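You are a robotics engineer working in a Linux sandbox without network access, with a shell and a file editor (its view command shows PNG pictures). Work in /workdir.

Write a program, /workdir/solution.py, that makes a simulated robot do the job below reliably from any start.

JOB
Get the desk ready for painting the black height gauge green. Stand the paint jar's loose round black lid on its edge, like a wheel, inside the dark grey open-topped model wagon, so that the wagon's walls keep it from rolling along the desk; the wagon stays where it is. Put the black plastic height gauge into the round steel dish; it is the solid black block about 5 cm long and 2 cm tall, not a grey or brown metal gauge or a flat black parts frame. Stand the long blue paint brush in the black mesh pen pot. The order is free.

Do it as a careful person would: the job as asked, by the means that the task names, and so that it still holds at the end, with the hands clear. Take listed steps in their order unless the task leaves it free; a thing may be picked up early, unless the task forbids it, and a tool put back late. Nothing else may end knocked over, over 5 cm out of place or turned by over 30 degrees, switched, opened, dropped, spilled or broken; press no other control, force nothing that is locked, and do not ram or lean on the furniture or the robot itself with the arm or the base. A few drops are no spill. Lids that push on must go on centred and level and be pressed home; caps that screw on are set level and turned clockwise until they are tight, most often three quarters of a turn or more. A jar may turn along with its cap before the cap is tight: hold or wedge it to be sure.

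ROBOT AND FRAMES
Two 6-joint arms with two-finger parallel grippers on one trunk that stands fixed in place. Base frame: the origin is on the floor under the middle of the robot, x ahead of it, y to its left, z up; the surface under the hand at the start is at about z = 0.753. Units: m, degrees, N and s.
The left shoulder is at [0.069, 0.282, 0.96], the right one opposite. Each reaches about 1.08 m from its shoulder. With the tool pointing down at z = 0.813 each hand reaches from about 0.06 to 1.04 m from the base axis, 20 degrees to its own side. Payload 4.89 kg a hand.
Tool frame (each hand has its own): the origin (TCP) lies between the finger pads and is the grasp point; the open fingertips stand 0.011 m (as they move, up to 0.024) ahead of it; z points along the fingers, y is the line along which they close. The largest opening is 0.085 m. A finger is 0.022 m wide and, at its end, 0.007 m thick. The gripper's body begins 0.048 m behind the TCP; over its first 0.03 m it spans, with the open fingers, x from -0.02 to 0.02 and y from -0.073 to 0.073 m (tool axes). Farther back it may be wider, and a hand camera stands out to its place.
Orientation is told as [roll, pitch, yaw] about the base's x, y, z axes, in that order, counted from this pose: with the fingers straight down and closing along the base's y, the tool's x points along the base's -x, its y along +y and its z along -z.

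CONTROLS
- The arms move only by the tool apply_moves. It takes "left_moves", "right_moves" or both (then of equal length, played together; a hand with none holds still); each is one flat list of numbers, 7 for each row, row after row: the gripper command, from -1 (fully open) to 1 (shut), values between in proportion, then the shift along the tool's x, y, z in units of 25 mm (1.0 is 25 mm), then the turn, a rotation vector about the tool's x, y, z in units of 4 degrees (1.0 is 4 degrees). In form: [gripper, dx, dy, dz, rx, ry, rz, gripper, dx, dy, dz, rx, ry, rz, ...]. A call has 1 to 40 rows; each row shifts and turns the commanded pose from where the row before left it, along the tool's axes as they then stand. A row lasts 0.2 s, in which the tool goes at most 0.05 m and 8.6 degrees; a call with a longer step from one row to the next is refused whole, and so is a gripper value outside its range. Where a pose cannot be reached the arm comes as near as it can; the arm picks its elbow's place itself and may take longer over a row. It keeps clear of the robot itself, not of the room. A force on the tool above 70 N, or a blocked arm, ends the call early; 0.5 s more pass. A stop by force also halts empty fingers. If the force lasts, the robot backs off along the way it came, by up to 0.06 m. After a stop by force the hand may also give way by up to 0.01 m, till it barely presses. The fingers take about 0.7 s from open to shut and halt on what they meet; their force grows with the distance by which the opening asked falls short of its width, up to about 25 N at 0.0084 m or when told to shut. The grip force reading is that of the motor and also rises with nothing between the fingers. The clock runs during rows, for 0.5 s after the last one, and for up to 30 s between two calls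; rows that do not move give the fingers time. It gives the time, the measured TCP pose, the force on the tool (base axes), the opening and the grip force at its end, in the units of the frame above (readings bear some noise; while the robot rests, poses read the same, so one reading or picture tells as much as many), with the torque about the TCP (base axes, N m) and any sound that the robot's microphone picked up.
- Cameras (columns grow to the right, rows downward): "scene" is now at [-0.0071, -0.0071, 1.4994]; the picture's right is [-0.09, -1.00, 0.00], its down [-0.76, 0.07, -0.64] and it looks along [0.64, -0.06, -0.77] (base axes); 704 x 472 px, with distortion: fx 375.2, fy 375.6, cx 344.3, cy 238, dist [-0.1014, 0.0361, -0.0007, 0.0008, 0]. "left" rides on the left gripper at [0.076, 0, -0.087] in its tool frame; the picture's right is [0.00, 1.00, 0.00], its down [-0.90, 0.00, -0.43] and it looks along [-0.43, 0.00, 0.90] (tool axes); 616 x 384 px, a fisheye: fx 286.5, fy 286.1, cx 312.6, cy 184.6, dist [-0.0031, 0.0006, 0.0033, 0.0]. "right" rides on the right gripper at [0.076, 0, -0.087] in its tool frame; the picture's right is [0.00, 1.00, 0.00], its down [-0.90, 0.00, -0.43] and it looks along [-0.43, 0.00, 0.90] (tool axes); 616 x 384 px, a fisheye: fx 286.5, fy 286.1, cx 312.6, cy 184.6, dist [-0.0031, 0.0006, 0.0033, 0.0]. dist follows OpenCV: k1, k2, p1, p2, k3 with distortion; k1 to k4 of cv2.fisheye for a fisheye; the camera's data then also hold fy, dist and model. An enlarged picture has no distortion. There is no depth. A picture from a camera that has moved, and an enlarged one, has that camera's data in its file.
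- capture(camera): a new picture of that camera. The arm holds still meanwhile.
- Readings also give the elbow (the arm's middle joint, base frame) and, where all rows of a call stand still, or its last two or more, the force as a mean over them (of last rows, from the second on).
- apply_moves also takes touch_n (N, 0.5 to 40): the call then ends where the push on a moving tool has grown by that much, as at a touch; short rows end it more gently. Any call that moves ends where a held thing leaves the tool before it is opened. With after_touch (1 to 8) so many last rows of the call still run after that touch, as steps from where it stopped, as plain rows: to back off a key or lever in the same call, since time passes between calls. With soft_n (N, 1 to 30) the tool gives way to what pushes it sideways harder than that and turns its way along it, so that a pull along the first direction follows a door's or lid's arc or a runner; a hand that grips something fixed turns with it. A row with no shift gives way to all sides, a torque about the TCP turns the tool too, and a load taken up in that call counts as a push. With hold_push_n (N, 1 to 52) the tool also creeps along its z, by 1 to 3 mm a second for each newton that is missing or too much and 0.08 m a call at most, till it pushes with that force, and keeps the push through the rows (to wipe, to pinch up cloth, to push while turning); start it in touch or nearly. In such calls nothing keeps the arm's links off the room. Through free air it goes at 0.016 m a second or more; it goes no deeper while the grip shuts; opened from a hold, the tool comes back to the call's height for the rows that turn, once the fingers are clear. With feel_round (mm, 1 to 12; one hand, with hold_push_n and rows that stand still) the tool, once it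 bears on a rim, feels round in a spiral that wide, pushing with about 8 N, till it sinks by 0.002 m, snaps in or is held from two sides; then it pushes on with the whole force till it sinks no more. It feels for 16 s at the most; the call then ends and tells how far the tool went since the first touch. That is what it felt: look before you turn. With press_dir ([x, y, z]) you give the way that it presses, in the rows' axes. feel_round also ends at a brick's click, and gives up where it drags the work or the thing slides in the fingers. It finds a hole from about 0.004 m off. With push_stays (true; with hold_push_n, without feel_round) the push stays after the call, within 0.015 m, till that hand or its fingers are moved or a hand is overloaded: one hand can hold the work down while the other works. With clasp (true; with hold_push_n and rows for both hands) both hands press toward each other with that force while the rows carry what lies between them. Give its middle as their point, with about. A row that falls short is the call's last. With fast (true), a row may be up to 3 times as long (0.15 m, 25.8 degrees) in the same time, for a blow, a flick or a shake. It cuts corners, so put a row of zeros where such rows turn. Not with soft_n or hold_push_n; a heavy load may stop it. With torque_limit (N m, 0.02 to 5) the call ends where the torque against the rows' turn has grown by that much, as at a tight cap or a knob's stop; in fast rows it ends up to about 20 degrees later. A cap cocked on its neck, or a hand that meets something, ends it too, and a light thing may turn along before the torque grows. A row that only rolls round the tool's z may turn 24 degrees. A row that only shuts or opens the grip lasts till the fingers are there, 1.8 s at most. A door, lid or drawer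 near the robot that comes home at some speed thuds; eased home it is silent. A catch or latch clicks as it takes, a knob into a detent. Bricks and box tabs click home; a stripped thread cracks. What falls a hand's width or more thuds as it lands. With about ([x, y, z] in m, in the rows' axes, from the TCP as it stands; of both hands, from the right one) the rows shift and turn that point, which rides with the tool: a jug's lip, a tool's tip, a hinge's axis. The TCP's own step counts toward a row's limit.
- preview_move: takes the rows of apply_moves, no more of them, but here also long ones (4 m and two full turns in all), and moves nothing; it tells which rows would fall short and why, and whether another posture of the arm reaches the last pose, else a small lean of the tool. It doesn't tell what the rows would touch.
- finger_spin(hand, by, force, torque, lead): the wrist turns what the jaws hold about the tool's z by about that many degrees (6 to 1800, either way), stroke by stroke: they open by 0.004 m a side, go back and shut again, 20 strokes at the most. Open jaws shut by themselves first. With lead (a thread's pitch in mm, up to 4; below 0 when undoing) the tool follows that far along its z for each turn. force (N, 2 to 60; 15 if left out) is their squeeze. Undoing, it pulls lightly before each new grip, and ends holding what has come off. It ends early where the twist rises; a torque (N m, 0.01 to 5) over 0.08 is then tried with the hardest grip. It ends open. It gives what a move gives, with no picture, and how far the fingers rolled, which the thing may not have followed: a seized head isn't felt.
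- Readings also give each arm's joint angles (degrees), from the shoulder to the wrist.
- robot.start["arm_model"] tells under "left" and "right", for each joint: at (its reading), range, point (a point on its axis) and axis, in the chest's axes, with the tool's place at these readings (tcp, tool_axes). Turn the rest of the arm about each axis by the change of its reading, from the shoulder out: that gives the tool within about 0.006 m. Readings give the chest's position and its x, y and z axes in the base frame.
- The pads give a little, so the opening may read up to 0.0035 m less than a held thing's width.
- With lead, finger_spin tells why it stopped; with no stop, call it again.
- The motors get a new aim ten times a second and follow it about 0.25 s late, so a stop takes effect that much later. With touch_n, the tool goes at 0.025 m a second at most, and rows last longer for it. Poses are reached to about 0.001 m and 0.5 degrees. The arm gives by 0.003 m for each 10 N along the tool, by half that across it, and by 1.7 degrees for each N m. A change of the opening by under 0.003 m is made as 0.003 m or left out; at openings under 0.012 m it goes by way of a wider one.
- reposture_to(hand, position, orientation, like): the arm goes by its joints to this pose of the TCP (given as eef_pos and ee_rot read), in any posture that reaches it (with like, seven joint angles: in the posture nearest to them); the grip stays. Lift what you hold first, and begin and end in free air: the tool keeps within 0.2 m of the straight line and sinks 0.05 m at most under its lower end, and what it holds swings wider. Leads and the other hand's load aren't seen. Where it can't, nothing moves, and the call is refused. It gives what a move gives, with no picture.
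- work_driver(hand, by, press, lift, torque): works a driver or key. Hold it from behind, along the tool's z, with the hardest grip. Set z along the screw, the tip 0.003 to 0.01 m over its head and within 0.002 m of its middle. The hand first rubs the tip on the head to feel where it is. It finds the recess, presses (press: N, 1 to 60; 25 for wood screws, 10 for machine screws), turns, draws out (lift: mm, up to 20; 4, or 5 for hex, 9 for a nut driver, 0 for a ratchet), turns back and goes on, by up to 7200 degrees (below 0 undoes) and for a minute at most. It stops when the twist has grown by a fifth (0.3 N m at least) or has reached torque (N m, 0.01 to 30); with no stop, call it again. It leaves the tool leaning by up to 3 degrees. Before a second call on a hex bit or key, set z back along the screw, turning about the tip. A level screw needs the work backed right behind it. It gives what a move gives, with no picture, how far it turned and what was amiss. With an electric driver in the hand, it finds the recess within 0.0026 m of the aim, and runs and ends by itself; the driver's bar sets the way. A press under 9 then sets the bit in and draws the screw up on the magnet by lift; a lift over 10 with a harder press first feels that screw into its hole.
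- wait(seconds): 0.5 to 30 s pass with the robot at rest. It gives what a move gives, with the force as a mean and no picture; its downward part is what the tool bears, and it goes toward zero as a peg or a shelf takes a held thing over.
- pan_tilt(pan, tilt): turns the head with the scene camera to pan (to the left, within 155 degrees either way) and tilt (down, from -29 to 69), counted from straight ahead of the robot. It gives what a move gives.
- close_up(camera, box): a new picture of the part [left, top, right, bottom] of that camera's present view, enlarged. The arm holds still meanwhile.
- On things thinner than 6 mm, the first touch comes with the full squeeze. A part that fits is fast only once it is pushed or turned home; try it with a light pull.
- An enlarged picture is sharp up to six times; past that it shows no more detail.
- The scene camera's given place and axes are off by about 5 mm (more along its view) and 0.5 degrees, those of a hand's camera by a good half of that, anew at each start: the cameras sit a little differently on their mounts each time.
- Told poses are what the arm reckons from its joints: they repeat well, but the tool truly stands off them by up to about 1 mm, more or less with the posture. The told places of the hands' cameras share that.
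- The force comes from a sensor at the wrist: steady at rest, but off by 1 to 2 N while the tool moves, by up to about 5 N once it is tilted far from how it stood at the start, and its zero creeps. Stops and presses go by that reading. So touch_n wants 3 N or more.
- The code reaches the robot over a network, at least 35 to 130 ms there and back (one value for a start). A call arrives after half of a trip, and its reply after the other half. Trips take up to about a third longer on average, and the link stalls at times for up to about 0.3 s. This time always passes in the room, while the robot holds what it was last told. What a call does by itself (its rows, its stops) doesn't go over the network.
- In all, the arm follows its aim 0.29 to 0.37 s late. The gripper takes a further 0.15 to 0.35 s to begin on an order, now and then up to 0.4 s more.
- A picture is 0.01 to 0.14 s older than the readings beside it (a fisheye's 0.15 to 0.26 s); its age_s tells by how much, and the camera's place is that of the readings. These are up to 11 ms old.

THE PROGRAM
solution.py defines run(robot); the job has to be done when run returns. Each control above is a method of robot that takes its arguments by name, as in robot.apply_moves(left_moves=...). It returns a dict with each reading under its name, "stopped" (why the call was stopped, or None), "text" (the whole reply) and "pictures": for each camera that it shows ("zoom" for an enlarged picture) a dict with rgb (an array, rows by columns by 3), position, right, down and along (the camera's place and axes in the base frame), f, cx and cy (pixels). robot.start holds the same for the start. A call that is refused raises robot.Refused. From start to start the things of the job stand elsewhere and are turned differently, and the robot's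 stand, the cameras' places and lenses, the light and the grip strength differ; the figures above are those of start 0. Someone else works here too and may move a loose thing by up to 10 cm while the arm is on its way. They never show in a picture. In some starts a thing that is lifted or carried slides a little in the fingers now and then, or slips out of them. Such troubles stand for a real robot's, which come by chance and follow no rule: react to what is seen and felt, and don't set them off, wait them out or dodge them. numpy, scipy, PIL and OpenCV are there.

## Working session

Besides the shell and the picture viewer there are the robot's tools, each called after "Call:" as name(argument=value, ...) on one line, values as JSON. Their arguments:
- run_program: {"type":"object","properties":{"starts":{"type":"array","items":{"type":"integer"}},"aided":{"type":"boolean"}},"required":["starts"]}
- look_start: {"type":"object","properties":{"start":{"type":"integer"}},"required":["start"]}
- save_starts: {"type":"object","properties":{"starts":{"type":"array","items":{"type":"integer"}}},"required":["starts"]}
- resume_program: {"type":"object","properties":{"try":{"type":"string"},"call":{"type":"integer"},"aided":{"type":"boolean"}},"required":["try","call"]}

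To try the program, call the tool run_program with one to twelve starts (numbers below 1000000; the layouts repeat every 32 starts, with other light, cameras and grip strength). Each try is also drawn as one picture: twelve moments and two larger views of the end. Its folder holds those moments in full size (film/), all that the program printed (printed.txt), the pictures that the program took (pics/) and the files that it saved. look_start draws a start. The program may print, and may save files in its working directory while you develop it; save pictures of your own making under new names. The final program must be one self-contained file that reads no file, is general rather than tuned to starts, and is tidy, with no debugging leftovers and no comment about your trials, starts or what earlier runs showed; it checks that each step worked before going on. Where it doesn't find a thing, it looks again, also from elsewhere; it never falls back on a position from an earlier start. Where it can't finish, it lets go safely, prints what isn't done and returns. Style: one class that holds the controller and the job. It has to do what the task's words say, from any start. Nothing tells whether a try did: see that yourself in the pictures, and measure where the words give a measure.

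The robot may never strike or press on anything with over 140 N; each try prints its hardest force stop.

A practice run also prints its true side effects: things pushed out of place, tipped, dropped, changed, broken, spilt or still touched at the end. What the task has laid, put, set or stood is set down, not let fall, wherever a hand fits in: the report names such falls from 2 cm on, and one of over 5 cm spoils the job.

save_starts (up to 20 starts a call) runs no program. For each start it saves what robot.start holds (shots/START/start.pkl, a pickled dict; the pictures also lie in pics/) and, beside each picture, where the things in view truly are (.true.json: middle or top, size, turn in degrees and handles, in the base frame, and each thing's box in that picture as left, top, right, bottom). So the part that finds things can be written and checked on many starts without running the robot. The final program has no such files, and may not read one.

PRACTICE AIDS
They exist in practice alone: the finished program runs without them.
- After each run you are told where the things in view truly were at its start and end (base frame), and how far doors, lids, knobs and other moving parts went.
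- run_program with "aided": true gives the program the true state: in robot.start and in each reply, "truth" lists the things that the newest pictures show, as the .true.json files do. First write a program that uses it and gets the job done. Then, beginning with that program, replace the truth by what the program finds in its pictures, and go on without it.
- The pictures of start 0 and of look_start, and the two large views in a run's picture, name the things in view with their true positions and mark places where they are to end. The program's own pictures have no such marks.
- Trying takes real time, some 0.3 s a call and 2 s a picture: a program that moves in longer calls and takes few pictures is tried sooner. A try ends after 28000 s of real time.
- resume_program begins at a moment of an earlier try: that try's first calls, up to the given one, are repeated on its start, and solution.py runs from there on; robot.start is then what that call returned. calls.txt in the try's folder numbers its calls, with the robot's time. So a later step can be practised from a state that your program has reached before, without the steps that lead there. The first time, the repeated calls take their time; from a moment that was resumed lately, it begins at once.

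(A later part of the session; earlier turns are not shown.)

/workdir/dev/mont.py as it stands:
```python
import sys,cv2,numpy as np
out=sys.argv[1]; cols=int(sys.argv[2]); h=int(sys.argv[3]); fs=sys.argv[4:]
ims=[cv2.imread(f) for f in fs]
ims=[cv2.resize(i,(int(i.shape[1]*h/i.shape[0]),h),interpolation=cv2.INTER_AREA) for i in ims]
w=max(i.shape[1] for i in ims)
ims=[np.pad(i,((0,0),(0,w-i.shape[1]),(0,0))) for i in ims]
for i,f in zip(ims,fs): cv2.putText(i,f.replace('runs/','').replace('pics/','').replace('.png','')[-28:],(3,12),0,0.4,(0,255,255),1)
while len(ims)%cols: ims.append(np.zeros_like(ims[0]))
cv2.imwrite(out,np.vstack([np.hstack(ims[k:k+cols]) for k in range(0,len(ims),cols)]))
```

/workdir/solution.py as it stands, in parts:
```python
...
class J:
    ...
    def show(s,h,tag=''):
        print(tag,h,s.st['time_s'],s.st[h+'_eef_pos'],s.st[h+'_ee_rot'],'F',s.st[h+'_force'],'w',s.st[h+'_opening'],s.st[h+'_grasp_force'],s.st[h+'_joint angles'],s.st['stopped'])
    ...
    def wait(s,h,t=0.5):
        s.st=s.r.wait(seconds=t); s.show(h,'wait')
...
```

View /workdir/view/a.png

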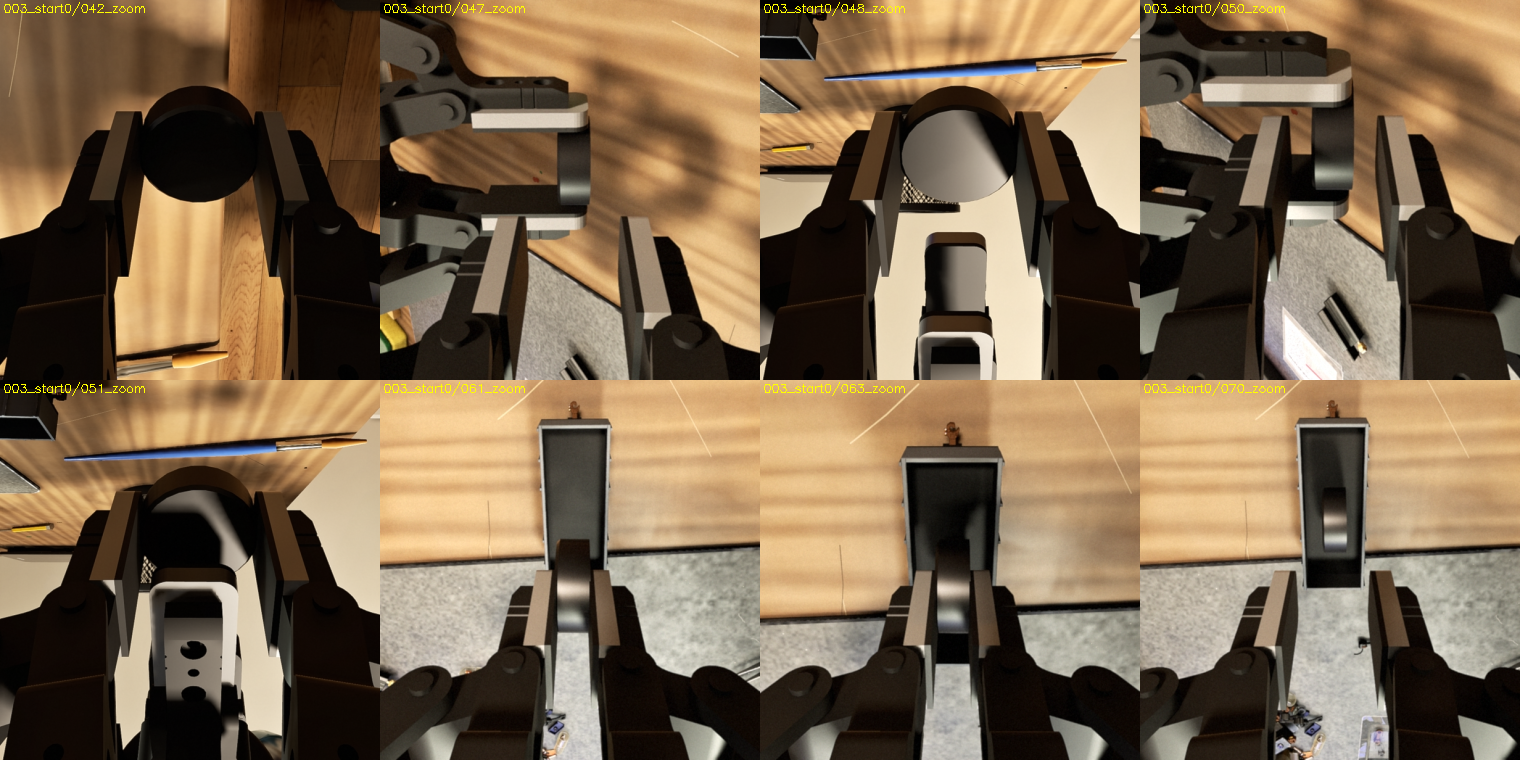

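View /workdir/runs/003_start0/film.png

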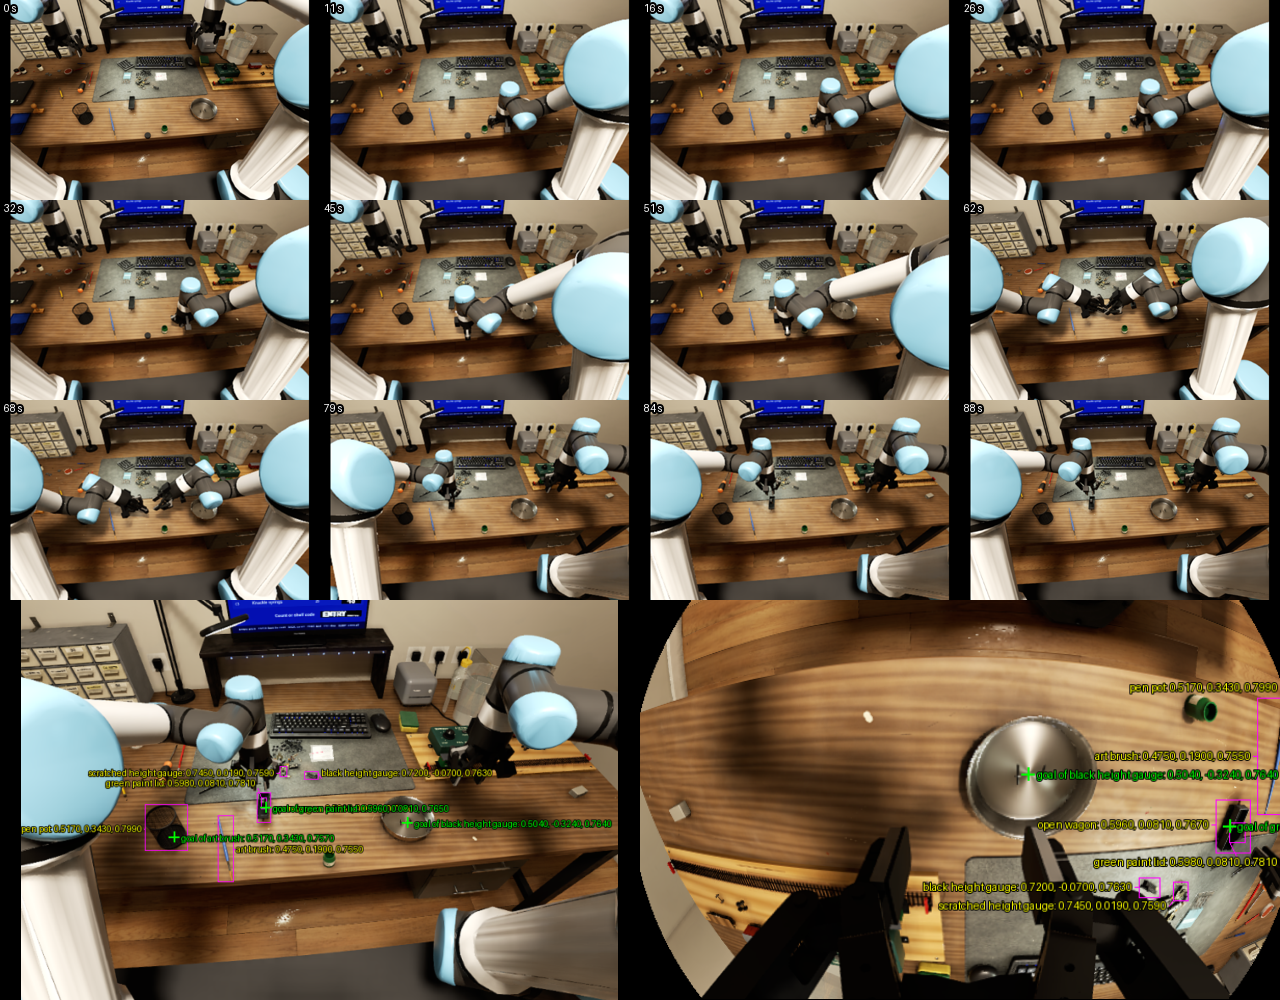

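```bash
cd /workdir; mkdir -p src; cat > src/a_head.py <<'E'
"""Gets the desk ready for painting: lid into the wagon, gauge into the dish, brush into the pot.

The head camera surveys the desk and the hand cameras measure each thing just before it is
touched. Lengths are in metres and angles in radians, in the base frame unless noted.
A pose is a pair of the TCP's place and the matrix whose columns are the tool's axes.
"""
import itertools

import cv2
import numpy as np
from scipy import ndimage, optimize
from scipy.spatial.transform import Rotation

HANDS = ("left", "right")
SIDE = {"left": 1.0, "right": -1.0}
UP = np.array([0.0, 0.0, 1.0])
FINGERS_DOWN = np.diag([-1.0, 1.0, -1.0])
WIDEST = 0.085
HAND_CAMERA = np.array([0.076, 0.0, -0.087])

DESK = 0.750
MAT = DESK + 0.003
CLUTTER = DESK + 0.065

LID_RADIUS, LID_THICKNESS = 0.016, 0.011
WAGON_LENGTH, WAGON_WIDTH, WAGON_FLOOR, WAGON_TOP = 0.084, 0.030, DESK + 0.015, DESK + 0.029
GAUGE_LENGTH, GAUGE_WIDTH, GAUGE_HEIGHT = 0.040, 0.018, 0.020
DISH_RADIUS, DISH_FLOOR, DISH_TOP = 0.073, DESK + 0.014, DESK + 0.042
POT_RADIUS, POT_FLOOR, POT_TOP = 0.039, DESK + 0.007, DESK + 0.098
JAR_RADIUS, JAR_TOP = 0.017, DESK + 0.040
BRUSH_LENGTH, BRUSH_HANDLE, BRUSH_RADIUS = 0.225, 0.160, 0.0045


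def turn(vector):
    """The rotation matrix of a rotation vector."""
    return cv2.Rodrigues(np.asarray(vector, float))[0]


def turn_between(first, second):
    """The rotation vector that takes the first axes to the second, in the first axes."""
    return Rotation.from_matrix(first.T @ second).as_rotvec()


def wrap(angle, period=2 * np.pi):
    return (angle + period / 2) % period - period / 2


def heading(yaw):
    return np.array([np.cos(yaw), np.sin(yaw), 0.0])


def at(place, z):
    return np.array([place[0], place[1], z])


def apart(first, second):
    """The distance between two places on the desk."""
    return float(np.hypot(first[0] - second[0], first[1] - second[1]))


def tool_axes(yaw, lean=(0.0, 0.0, 0.0)):
    """The fingers down, turned by yaw and then tilted by the level rotation vector lean."""
    return turn(lean) @ turn(yaw * UP) @ FINGERS_DOWN


def yaw_and_lean(axes):
    hinge = np.cross(-UP, axes[:, 2])
    sine = np.linalg.norm(hinge)
    lean = hinge * np.arctan2(sine, -axes[2, 2]) / max(sine, 1e-9)
    upright = turn(-lean) @ axes @ FINGERS_DOWN
    return np.arctan2(upright[1, 0], upright[0, 0]), lean


def fingertip(opening):
    """How far the fingertips stand ahead of the TCP; they swing forward as they shut."""
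    return 0.0572 * np.sqrt(1 - (opening / 0.1143 - 0.094) ** 2) - 0.0327


def project(view, points):
    """The pixels of points in a picture without distortion."""
    local = (np.asarray(points) - view["position"]) @ view["axes"]
    return view["f"] * local[..., :2] / np.maximum(local[..., 2:], 1e-3) + view["centre"]


def cast(view, pixels, z):
    """The points at height z that these pixels show."""
    flat = (np.asarray(pixels, float) - view["centre"]) / view["f"]
    rays = np.concatenate([flat, np.ones_like(flat[..., :1])], -1) @ view["axes"].T
    return view["position"] + rays * (z - view["position"][2]) / rays[..., 2:]


def circle(centre, radius, count=48):
    angles = np.arange(count) * 2 * np.pi / count
    return np.asarray(centre) + radius * np.stack([np.cos(angles), np.sin(angles), 0 * angles], 1)


class Setback(Exception):
    """A step did not go as planned, so the desk needs a new look."""


E
cat > src/b_motion.py <<'E'
class DeskJob:
    """The controller of the two arms and the three cameras, and the job that they do."""

    def __init__(self, robot):
        self.robot = robot
        self.state = robot.start
        self.opening = {hand: WIDEST for hand in HANDS}
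        self.load = {hand: None for hand in HANDS}
        self.mount_error = {camera: np.zeros(6) for camera in HANDS + ("scene",)}
        self.head_view = robot.start["pictures"]["scene"]
        self.things = {}

    # ---------------------------------------------------------------- the arms' geometry

    def pose(self, hand):
        angles = Rotation.from_euler("xyz", self.state[hand + "_ee_rot"], degrees=True)
        return np.array(self.state[hand + "_eef_pos"]), angles.as_matrix() @ FINGERS_DOWN

    def joints(self, hand):
        return np.radians(self.state[hand + "_joint angles"])

    def chain(self, hand, joints):
        """The tool's pose at these joint angles, and a point and the axis of each joint."""
        model = self.robot.start["arm_model"][hand]
        axes = np.array(self.robot.start["chest axes"]).T
        shift = np.array(self.robot.start["chest position"])
        points, hinges = [], []
        for point, axis, angle in zip(model["point"], model["axis"], joints - np.radians(model["at"])):
            points.append(axes @ point + shift)
            hinges.append(axes @ axis)
            swing = turn(hinges[-1] * angle)
            axes, shift = swing @ axes, swing @ (shift - points[-1]) + points[-1]
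        pose = axes @ model["tcp"] + shift, axes @ np.array(model["tool_axes"]).T
        return pose, np.array(points), np.array(hinges)

    def follow(self, hand, joints, pose):
        """The joint angles next to the given ones that reach a pose, or None."""
        limits = np.radians(self.robot.start["arm_model"][hand]["range"])
        moving = limits[:, 1] > limits[:, 0]
        solved = joints.copy()
        for _ in range(10):
            (place, axes), points, hinges = self.chain(hand, solved)
            error = np.concatenate([pose[0] - place, 0.3 * axes @ turn_between(axes, pose[1])])
            if np.linalg.norm(error) < 1e-3:
                room = np.minimum(solved - limits[:, 0], limits[:, 1] - solved)[moving]
                smooth = np.abs(solved - joints).max() < 0.6
                return solved if smooth and room.min() > 0.05 and abs(np.sin(solved[5])) > 0.25 else None
            jacobian = np.vstack([np.cross(hinges, place - points).T, 0.3 * hinges.T])
            solved += jacobian.T @ np.linalg.solve(jacobian @ jacobian.T + 1e-5 * np.eye(6), error)
        return None

    @staticmethod
    def hand_balls(pose, opening, load=None):
        """Balls (x, y, z, radius) that cover the fingers with their load, and the rest of the hand."""
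        tip, half = fingertip(opening), opening / 2
        knuckle = np.array([0, half + 0.026, tip - 0.051, 0.015])
        corner = np.array([0, 0.056 + 0.07 * opening, -0.064 - 0.28 * opening, 0.015])
        finger = np.array([[x, half + 0.0035, tip - back, 0.0045] for x in (-0.007, 0.007) for back in (0.0045, 0.018)]
                          + [[0, half + 0.011, tip - 0.03, 0.012], knuckle, (knuckle + corner) / 2, corner])
        fingers = np.vstack([finger, finger * [1, -1, 1, 1]] + ([] if load is None else [load]))
        body = np.array([[0, 0, -0.078, 0.034], [0, 0, -0.11, 0.04], [0, 0, -0.15, 0.042], [0, 0, -0.19, 0.046],
                         [0, 0, -0.245, 0.064], [0.05, 0, -0.125, 0.025], [0.08, 0, -0.102, 0.028]])
        return [np.column_stack([pose[0] + part[:, :3] @ pose[1].T, part[:, 3]]) for part in (fingers, body)]

    def arm_balls(self, hand, joints):
        """Balls that cover the forearm and the wrist."""
        (place, axes), points, _ = self.chain(hand, joints)
        elbow, first, second, third = points[3], points[4], points[5], place - 0.242 * axes[:, 2]
        forearm = [[*(elbow + share * (first - elbow)), 0.058] for share in np.linspace(0, 0.85, 7)]
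        return np.array(forearm + [[*first, 0.064], [*(first + second) / 2, 0.05], [*second, 0.064],
                                   [*(second + third) / 2, 0.05]])

    def whole_arm(self, hand):
        parts = self.hand_balls(self.pose(hand), self.opening[hand], self.load[hand])
        return np.vstack(parts + [self.arm_balls(hand, self.joints(hand))])

    def posts(self, ignore=()):
        """Upright cylinders (x, y, radius, top) that cover the things found so far."""
        posts = [post for name, thing in self.things.items() if name not in ignore for post in thing["posts"]]
        return np.array(posts).reshape(-1, 4)

    @staticmethod
    def gap(fingers, body, posts, others=None):
        """The least clearance of these balls; the body also keeps above the desk's low clutter."""
        balls = np.vstack([fingers, body])
        gaps = [(body[:, 2] - body[:, 3]).min() - CLUTTER + 0.01]
        if len(posts):
            beside = np.linalg.norm(balls[:, None, :2] - posts[:, :2], axis=2) - posts[:, 2]
            above = balls[:, None, 2] - posts[:, 3]
            gaps.append((np.hypot(np.maximum(beside, 0), np.maximum(above, 0)) - balls[:, 3:]).min())
        if others is not None:
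            between = np.linalg.norm(balls[:, None, :3] - others[:, :3], axis=2)
            gaps.append((between - balls[:, 3:] - others[:, 3]).min())
        return min(gaps)

    # ---------------------------------------------------------------- paths

    @staticmethod
    def path(start, goal, step, long_way=False, about=np.zeros(3)):
        """Poses, one a row, that ease from start to goal; the tool point about goes straight."""
        (yaw, lean), (last_yaw, last_lean) = yaw_and_lean(start[1]), yaw_and_lean(goal[1])
        twist = wrap(last_yaw - yaw)
        if long_way:
            twist -= np.copysign(2 * np.pi, twist)
        first, last = start[0] + start[1] @ about, goal[0] + goal[1] @ about
        angle = np.hypot(twist, 1.15 * np.linalg.norm(last_lean - lean))
        length = np.linalg.norm(last - first) + angle * np.linalg.norm(about)
        count = int(np.ceil(max(length / step, angle / np.radians(7.0), 1e-6)))
        count += count > 1 and step > 0.004
        speeds = np.ones(count)
        if step > 0.004:
            speeds[[0, -1]] = 0.5
        poses = []
        for share in np.cumsum(speeds) / speeds.sum():
            axes = tool_axes(yaw + share * twist, lean + share * (last_lean - lean))
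            poses.append((first + share * (last - first) - axes @ about, axes))
        return poses

    def trace(self, hand, joints, poses):
        """The joint angles along these poses, or None where the arm cannot follow."""
        track = []
        for pose in poses:
            joints = self.follow(hand, joints, pose)
            if joints is None:
                return None
            track.append(joints)
        return track

    def route(self, hand, waypoints, step, start=None, about=np.zeros(3)):
        """Poses and joint angles through the waypoints, turning the way that the wrist allows."""
        pose, joints = start or (self.pose(hand), self.joints(hand))
        poses, track = [], []
        for waypoint in waypoints:
            for long_way in (False, True):
                leg = self.path(pose, waypoint, step, long_way, about)
                angles = self.trace(hand, joints, leg)
                if angles is not None:
                    break
            else:
                return None
            poses, track, pose, joints = poses + leg, track + angles, waypoint, angles[-1]
        return poses, track

    def route_gaps(self, hand, route, opening, load, ignore=()):
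        """The clearance at each pose of a route, from the things and from the other arm."""
        posts, others = self.posts(ignore), self.whole_arm(HANDS[hand == "left"])
        gaps = []
        for pose, joints in zip(*route):
            fingers, body = self.hand_balls(pose, opening, load)
            gaps.append(self.gap(fingers, np.vstack([body, self.arm_balls(hand, joints)]), posts, others))
        return np.array(gaps)

    def clear_route(self, hand, goal, ignore=()):
        """The lowest route to a pose that keeps clear of everything, or None."""
        place, axes = start = self.pose(hand)
        step = 0.045 if self.load[hand] is None else 0.025
        here = self.route_gaps(hand, ([start], [self.joints(hand)]), self.opening[hand], self.load[hand], ignore)[0]
        level = max(place[2], goal[0][2])
        options = [[goal]] + [[(at(place, z), axes), (at(goal[0], z), goal[1]), goal]
                              for z in level + np.array([0.0, 0.03, 0.06, 0.1, 0.15, 0.22])]
        for waypoints in options:
            route = self.route(hand, waypoints, step)
            if route is not None:
                gaps = self.route_gaps(hand, route, self.opening[hand], self.load[hand], ignore)
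                if gaps[-1] > 0.003 and gaps.min() > min(0.015, here - 0.002, gaps[-1] - 0.002):
                    return route
        return None

    # ---------------------------------------------------------------- moving

    def command(self, hand):
        return float(np.clip(1 - 2 * self.opening[hand] / WIDEST, -1, 1))

    def rows(self, hand, poses):
        rows, (place, axes) = [], self.pose(hand)
        for next_place, next_axes in poses:
            shift = axes.T @ (next_place - place) / 0.025
            rows += [self.command(hand), *shift.tolist(), *(np.degrees(turn_between(axes, next_axes)) / 4).tolist()]
            place, axes = next_place, next_axes
        return rows

    def play(self, hand, poses, **options):
        """Runs the poses and returns why the robot stopped early, or None."""
        for first in range(0, len(poses), 40):
            self.state = self.robot.apply_moves(**{hand + "_moves": self.rows(hand, poses[first:first + 40])}, **options)
            if self.state["stopped"]:
                return self.state["stopped"]
        return None

    def drive(self, hand, poses, **options):
        """Runs the poses to their end, lets the arm settle and checks that it arrived."""
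        stopped = self.play(hand, poses + poses[-1:] * 2, **options)
        if stopped:
            raise Setback(f"the {hand} hand stopped: {stopped}")
        place, axes = self.pose(hand)
        if np.linalg.norm(place - poses[-1][0]) > 0.006 or np.linalg.norm(turn_between(axes, poses[-1][1])) > 0.05:
            raise Setback(f"the {hand} hand fell short of its pose")

    def move(self, hand, goal, step=0.012, **options):
        self.drive(hand, self.path(self.pose(hand), goal, step), **options)

    def travel(self, hand, *goals, ignore=()):
        """Goes by a clear route to the first of these poses that has one."""
        for goal in goals:
            route = self.clear_route(hand, goal, ignore)
            if route is not None:
                self.drive(hand, route[0])
                return goal
        raise Setback(f"the {hand} hand has no clear way")

    def feel_down(self, hand, depth):
        """Sinks slowly by depth at the most; tells whether it met something."""
        place, axes = self.pose(hand)
        return self.play(hand, self.path((place, axes), (place - depth * UP, axes), 0.001), touch_n=3.0) is not None

    def grip(self, hand, opening):
        """Drives the fingers to an opening and returns the one that they reached."""
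        if opening != self.opening[hand]:
            self.opening[hand] = opening
            self.play(hand, [self.pose(hand)])
        return self.state[hand + "_opening"]

    def park(self, hand):
        """Raises a hand out of the head camera's view and out of the other hand's way."""
        goal = np.array([0.42, 0.40 * SIDE[hand], 1.2]), FINGERS_DOWN
        if np.linalg.norm(self.pose(hand)[0] - goal[0]) > 0.02:
            self.travel(hand, goal)

    # ---------------------------------------------------------------- cameras

    def placed(self, picture, error):
        """A picture's camera, moved by the error of its mount (a shift and a turn in its own axes)."""
        axes = np.column_stack([picture["right"], picture["down"], picture["along"]])
        return {"position": picture["position"] + axes @ error[:3], "axes": axes @ turn(error[3:]),
                "f": picture["f"], "centre": np.array([picture["cx"], picture["cy"]]), "rgb": picture["rgb"]}

    def live_pixels(self, camera, points):
        """Where points lie in a camera's present, distorted view, and the size of that view."""
        lens = self.robot.start["pictures"][camera]
        if camera == "scene":
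            view = self.placed(self.head_view, np.zeros(6))
            local = (points - view["position"]) @ view["axes"]
        else:
            place, axes = self.pose(camera)
            local = ((points - place) @ axes - HAND_CAMERA) @ np.array([[0, -0.903, -0.43], [1, 0, 0], [0, -0.43, 0.903]])
        off_axis = np.maximum(np.linalg.norm(local[:, :2], axis=1, keepdims=True), 1e-9)
        angle = np.minimum(np.arctan2(off_axis, local[:, 2:]), 1.0)
        radius = angle if lens.get("model") == "fisheye" else np.tan(angle)
        radius = radius * (1 + lens["dist"][0] * radius ** 2 + lens["dist"][1] * radius ** 4)
        return lens["f"] * radius * local[:, :2] / off_axis + [lens["cx"], lens["cy"]], lens["rgb"].shape[1::-1]

    def picture(self, camera, points):
        """An enlarged picture, as the robot gives it, of the part of the view that holds these points."""
        pixels, size = self.live_pixels(camera, np.asarray(points))
        low = np.clip(pixels.min(0), 0, np.array(size) - 40)
        high = np.clip(pixels.max(0), low + 40, size)
        box = [int(value) for value in (*low, *high)]
        return self.robot.close_up(camera=camera, box=box)["pictures"]["zoom"]

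    def view(self, camera, points):
        return self.placed(self.picture(camera, points), self.mount_error[camera])

    def aim_head(self, point):
        """Turns the head to a point unless that is near the middle of its view already."""
        ray = point - self.head_view["position"]
        if ray @ self.head_view["along"] < np.cos(0.12) * np.linalg.norm(ray):
            pan, tilt = np.degrees([np.arctan2(ray[1], ray[0]), np.arctan2(-ray[2], np.hypot(*ray[:2]))])
            self.robot.pan_tilt(pan=float(pan), tilt=float(min(tilt, 68)))
            self.state = self.robot.wait(seconds=0.5)
            self.head_view = self.robot.capture(camera="scene")["pictures"]["scene"]

E
cat > dev/collect.py <<'E'

import pickle, json
def run(robot):
    j=DeskJob(robot); T={}; data=[]
    def upd(r):
        for t in r.get('truth',[]): T[t['name']]=t
    upd(robot.start)
    cu=robot.close_up
    class Rb:
        def __getattr__(s,n):
            f=getattr(robot,n)
            if n in('start','Refused'): return f
            def g(**k):
                r=f(**k); upd(r); return r
            return g
    j.robot=Rb()
    def shot(tag,cam,pts):
        p=j.picture(cam,pts); data.append((tag,cam,p,j.pose(cam) if cam!='scene' else None,j.opening.get(cam)))
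    for h in HANDS: j.park(h)
    j.aim_head(np.array([0.53,0,DESK]))
    for y in (0.36,0,-0.36):
        shot('tile','scene',[[x,y+d*(0.26+0.2*(x-0.28)),DESK] for x in (0.28,0.95) for d in (-1,1)])
    C=lambda n: np.array(T[n].get('centre',T[n].get('top')))
    for n,r in (('black height gauge',.07),('green paint lid',.07),('open wagon floor',.09),('pen pot',.12),('dish',.12),('art brush',.16)):
        shot(n,'scene',circle(C(n),r))
    spot=at(C('black height gauge'),MAT); spot=np.array([C('green paint lid')[0]+0.34,C('green paint lid')[1]-0.05,MAT])
    shot('cal','scene',circle(spot,0.12))
    pot=C('pen pot'); j.things['pot']={'posts':[[pot[0],pot[1],0.042,POT_TOP]]}
    def hover(h,n,z,yaw,r,tag=None):
        c=C(n); j.travel(h,*[(at(c,z),tool_axes(yaw+k)) for k in (0,np.pi)]); shot(tag or n,h,circle(c,r))
    for h in ('right','left'):
        for yaw,z in ((-1.2,0.12),(0,0.2),(1.2,0.12)):
            j.travel(h,(at(spot,MAT+z),tool_axes(yaw))); shot('cal',h,circle(spot,0.09))
        if h=='right':
            yaw=wrap(np.radians(T['black height gauge']['yaw']),np.pi)
            hover(h,'black height gauge',0.87,0,0.07); j.grip(h,0.042)
            hover(h,'black height gauge',0.825,yaw,0.045); j.grip(h,WIDEST)
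            hover(h,'green paint lid',0.87,0,0.07); j.grip(h,0.05)
            hover(h,'green paint lid',0.82,1.0,0.04); j.grip(h,0.018)
            hover(h,'dish',0.88,0,0.11); j.grip(h,WIDEST)
        else:
            j.grip(h,0.011); hover(h,'open wagon floor',0.87,wrap(np.radians(T['open wagon floor']['yaw']),np.pi),0.07); j.grip(h,WIDEST)
            hover(h,'open wagon floor',0.90,0.3,0.08)
            hover(h,'art brush',0.93,wrap(np.radians(T['art brush']['yaw']),np.pi),0.14)
            j.grip(h,0.009); hover(h,'pen pot',0.96,0,0.1)
        j.park(h)
    pickle.dump((T,data),open('data.pkl','wb'))
E
cat src/a_head.py src/b_motion.py dev/collect.py > solution.py
```

```text
(no output)
```

Call:
run_program(starts=[1], aided=true)

```text
start 1: the program ran to its end; ended at 74 s after 52 calls; force stops 0; side effects: none; picture: runs/004_start1/film.png
truly, at the start (base frame, m): green paint lid middle [0.382, 0.0, 0.755], turned -90.0 degrees; open wagon floor top [0.552, 0.168, 0.765], turned -1.0 degrees; black height gauge middle [0.822, -0.244, 0.763], turned -67.0 degrees; dish top [0.548, -0.388, 0.764], turned 46.0 degrees; art brush middle [0.44, 0.25, 0.755], turned 0.0 degrees; pen pot middle [0.448, 0.32, 0.799], turned -23.0 degrees; open wagon middle [0.552, 0.168, 0.767], turned -1.0 degrees; tweezers middle [0.703, 0.234, 0.757], turned -58.0 degrees; tweezers leg middle [0.705, 0.239, 0.757], turned to -0.0 degrees (shut 0.0, open 5.0); desk lamp head middle [0.966, 0.179, 1.17], turned to -0.0 degrees (shut -25.0, open 50.0); cross screwdriver middle [0.82, 0.41, 0.765], turned -4.0 degrees; green paint jar middle [0.436, 0.063, 0.77], turned -59.0 degrees; steel parts dish middle [0.548, -0.388, 0.771], turned 46.0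 degrees; sprue offcut middle [0.562, -0.391, 0.765], turned 81.0 degrees; pencil middle [0.86, 0.375, 0.754], turned 1.0 degrees; blister pack middle [0.843, 0.119, 0.756], turned -96.0 degrees
truly, at the end (base frame, m): green paint lid middle [0.382, 0.0, 0.755], turned -90.0 degrees; open wagon floor top [0.552, 0.168, 0.765], turned -1.0 degrees; black height gauge middle [0.822, -0.244, 0.763], turned -67.0 degrees; dish top [0.548, -0.388, 0.764], turned 46.0 degrees; art brush middle [0.44, 0.25, 0.755], turned 0.0 degrees; pen pot middle [0.448, 0.32, 0.799], turned -23.0 degrees
truly, parts that move: tweezers leg turns from 0 (shut) to 5 (open) degrees: -0 at the start, -0 to -0 on the way, -0 at the end; desk lamp head turns from -25 (shut) to 50 (open) degrees: -0 at the start, -0 to -0 on the way, -0 at the end; keyboard back arrow key slides from 0 (shut) to 4 (open) mm: -0 at the start, -0 to -0 on the way, -0 at the end; keyboard down arrow key slides from 0 (shut) to 4 (open) mm: -0 at the start, -0 to -0 on the way, -0 at the end; keyboard second ctrl key slides from 0 (shut) to 4 (open) mm: -0 at the start, -0 to -0 on the way, -0 at the end; keyboard forward arrow key slides from 0 (shut) to 4 (open) mm: -0 at the start, -0 to -0 on the way, -0 at the end; keyboard menu key slides from 0 (shut) to 4 (open) mm: -0 at the start, -0 to -0 on the way, -0 at the end; keyboard up arrow key slides from 0 (shut) to 4 (open) mm: -0 at the start, -0 to -0 on the way, -0 at the end
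```

```bash
cd /workdir; D=$(ls -d runs/* | tail -1); echo $D; ls $D; cat $D/printed.txt | tail; python3 dev/mont.py view/a.png 6 250 $D/pics/*zoom.png
```

```text
runs/004_start1
calls.txt
data.pkl
film
film.png
pics
printed.txt
solution.py
```

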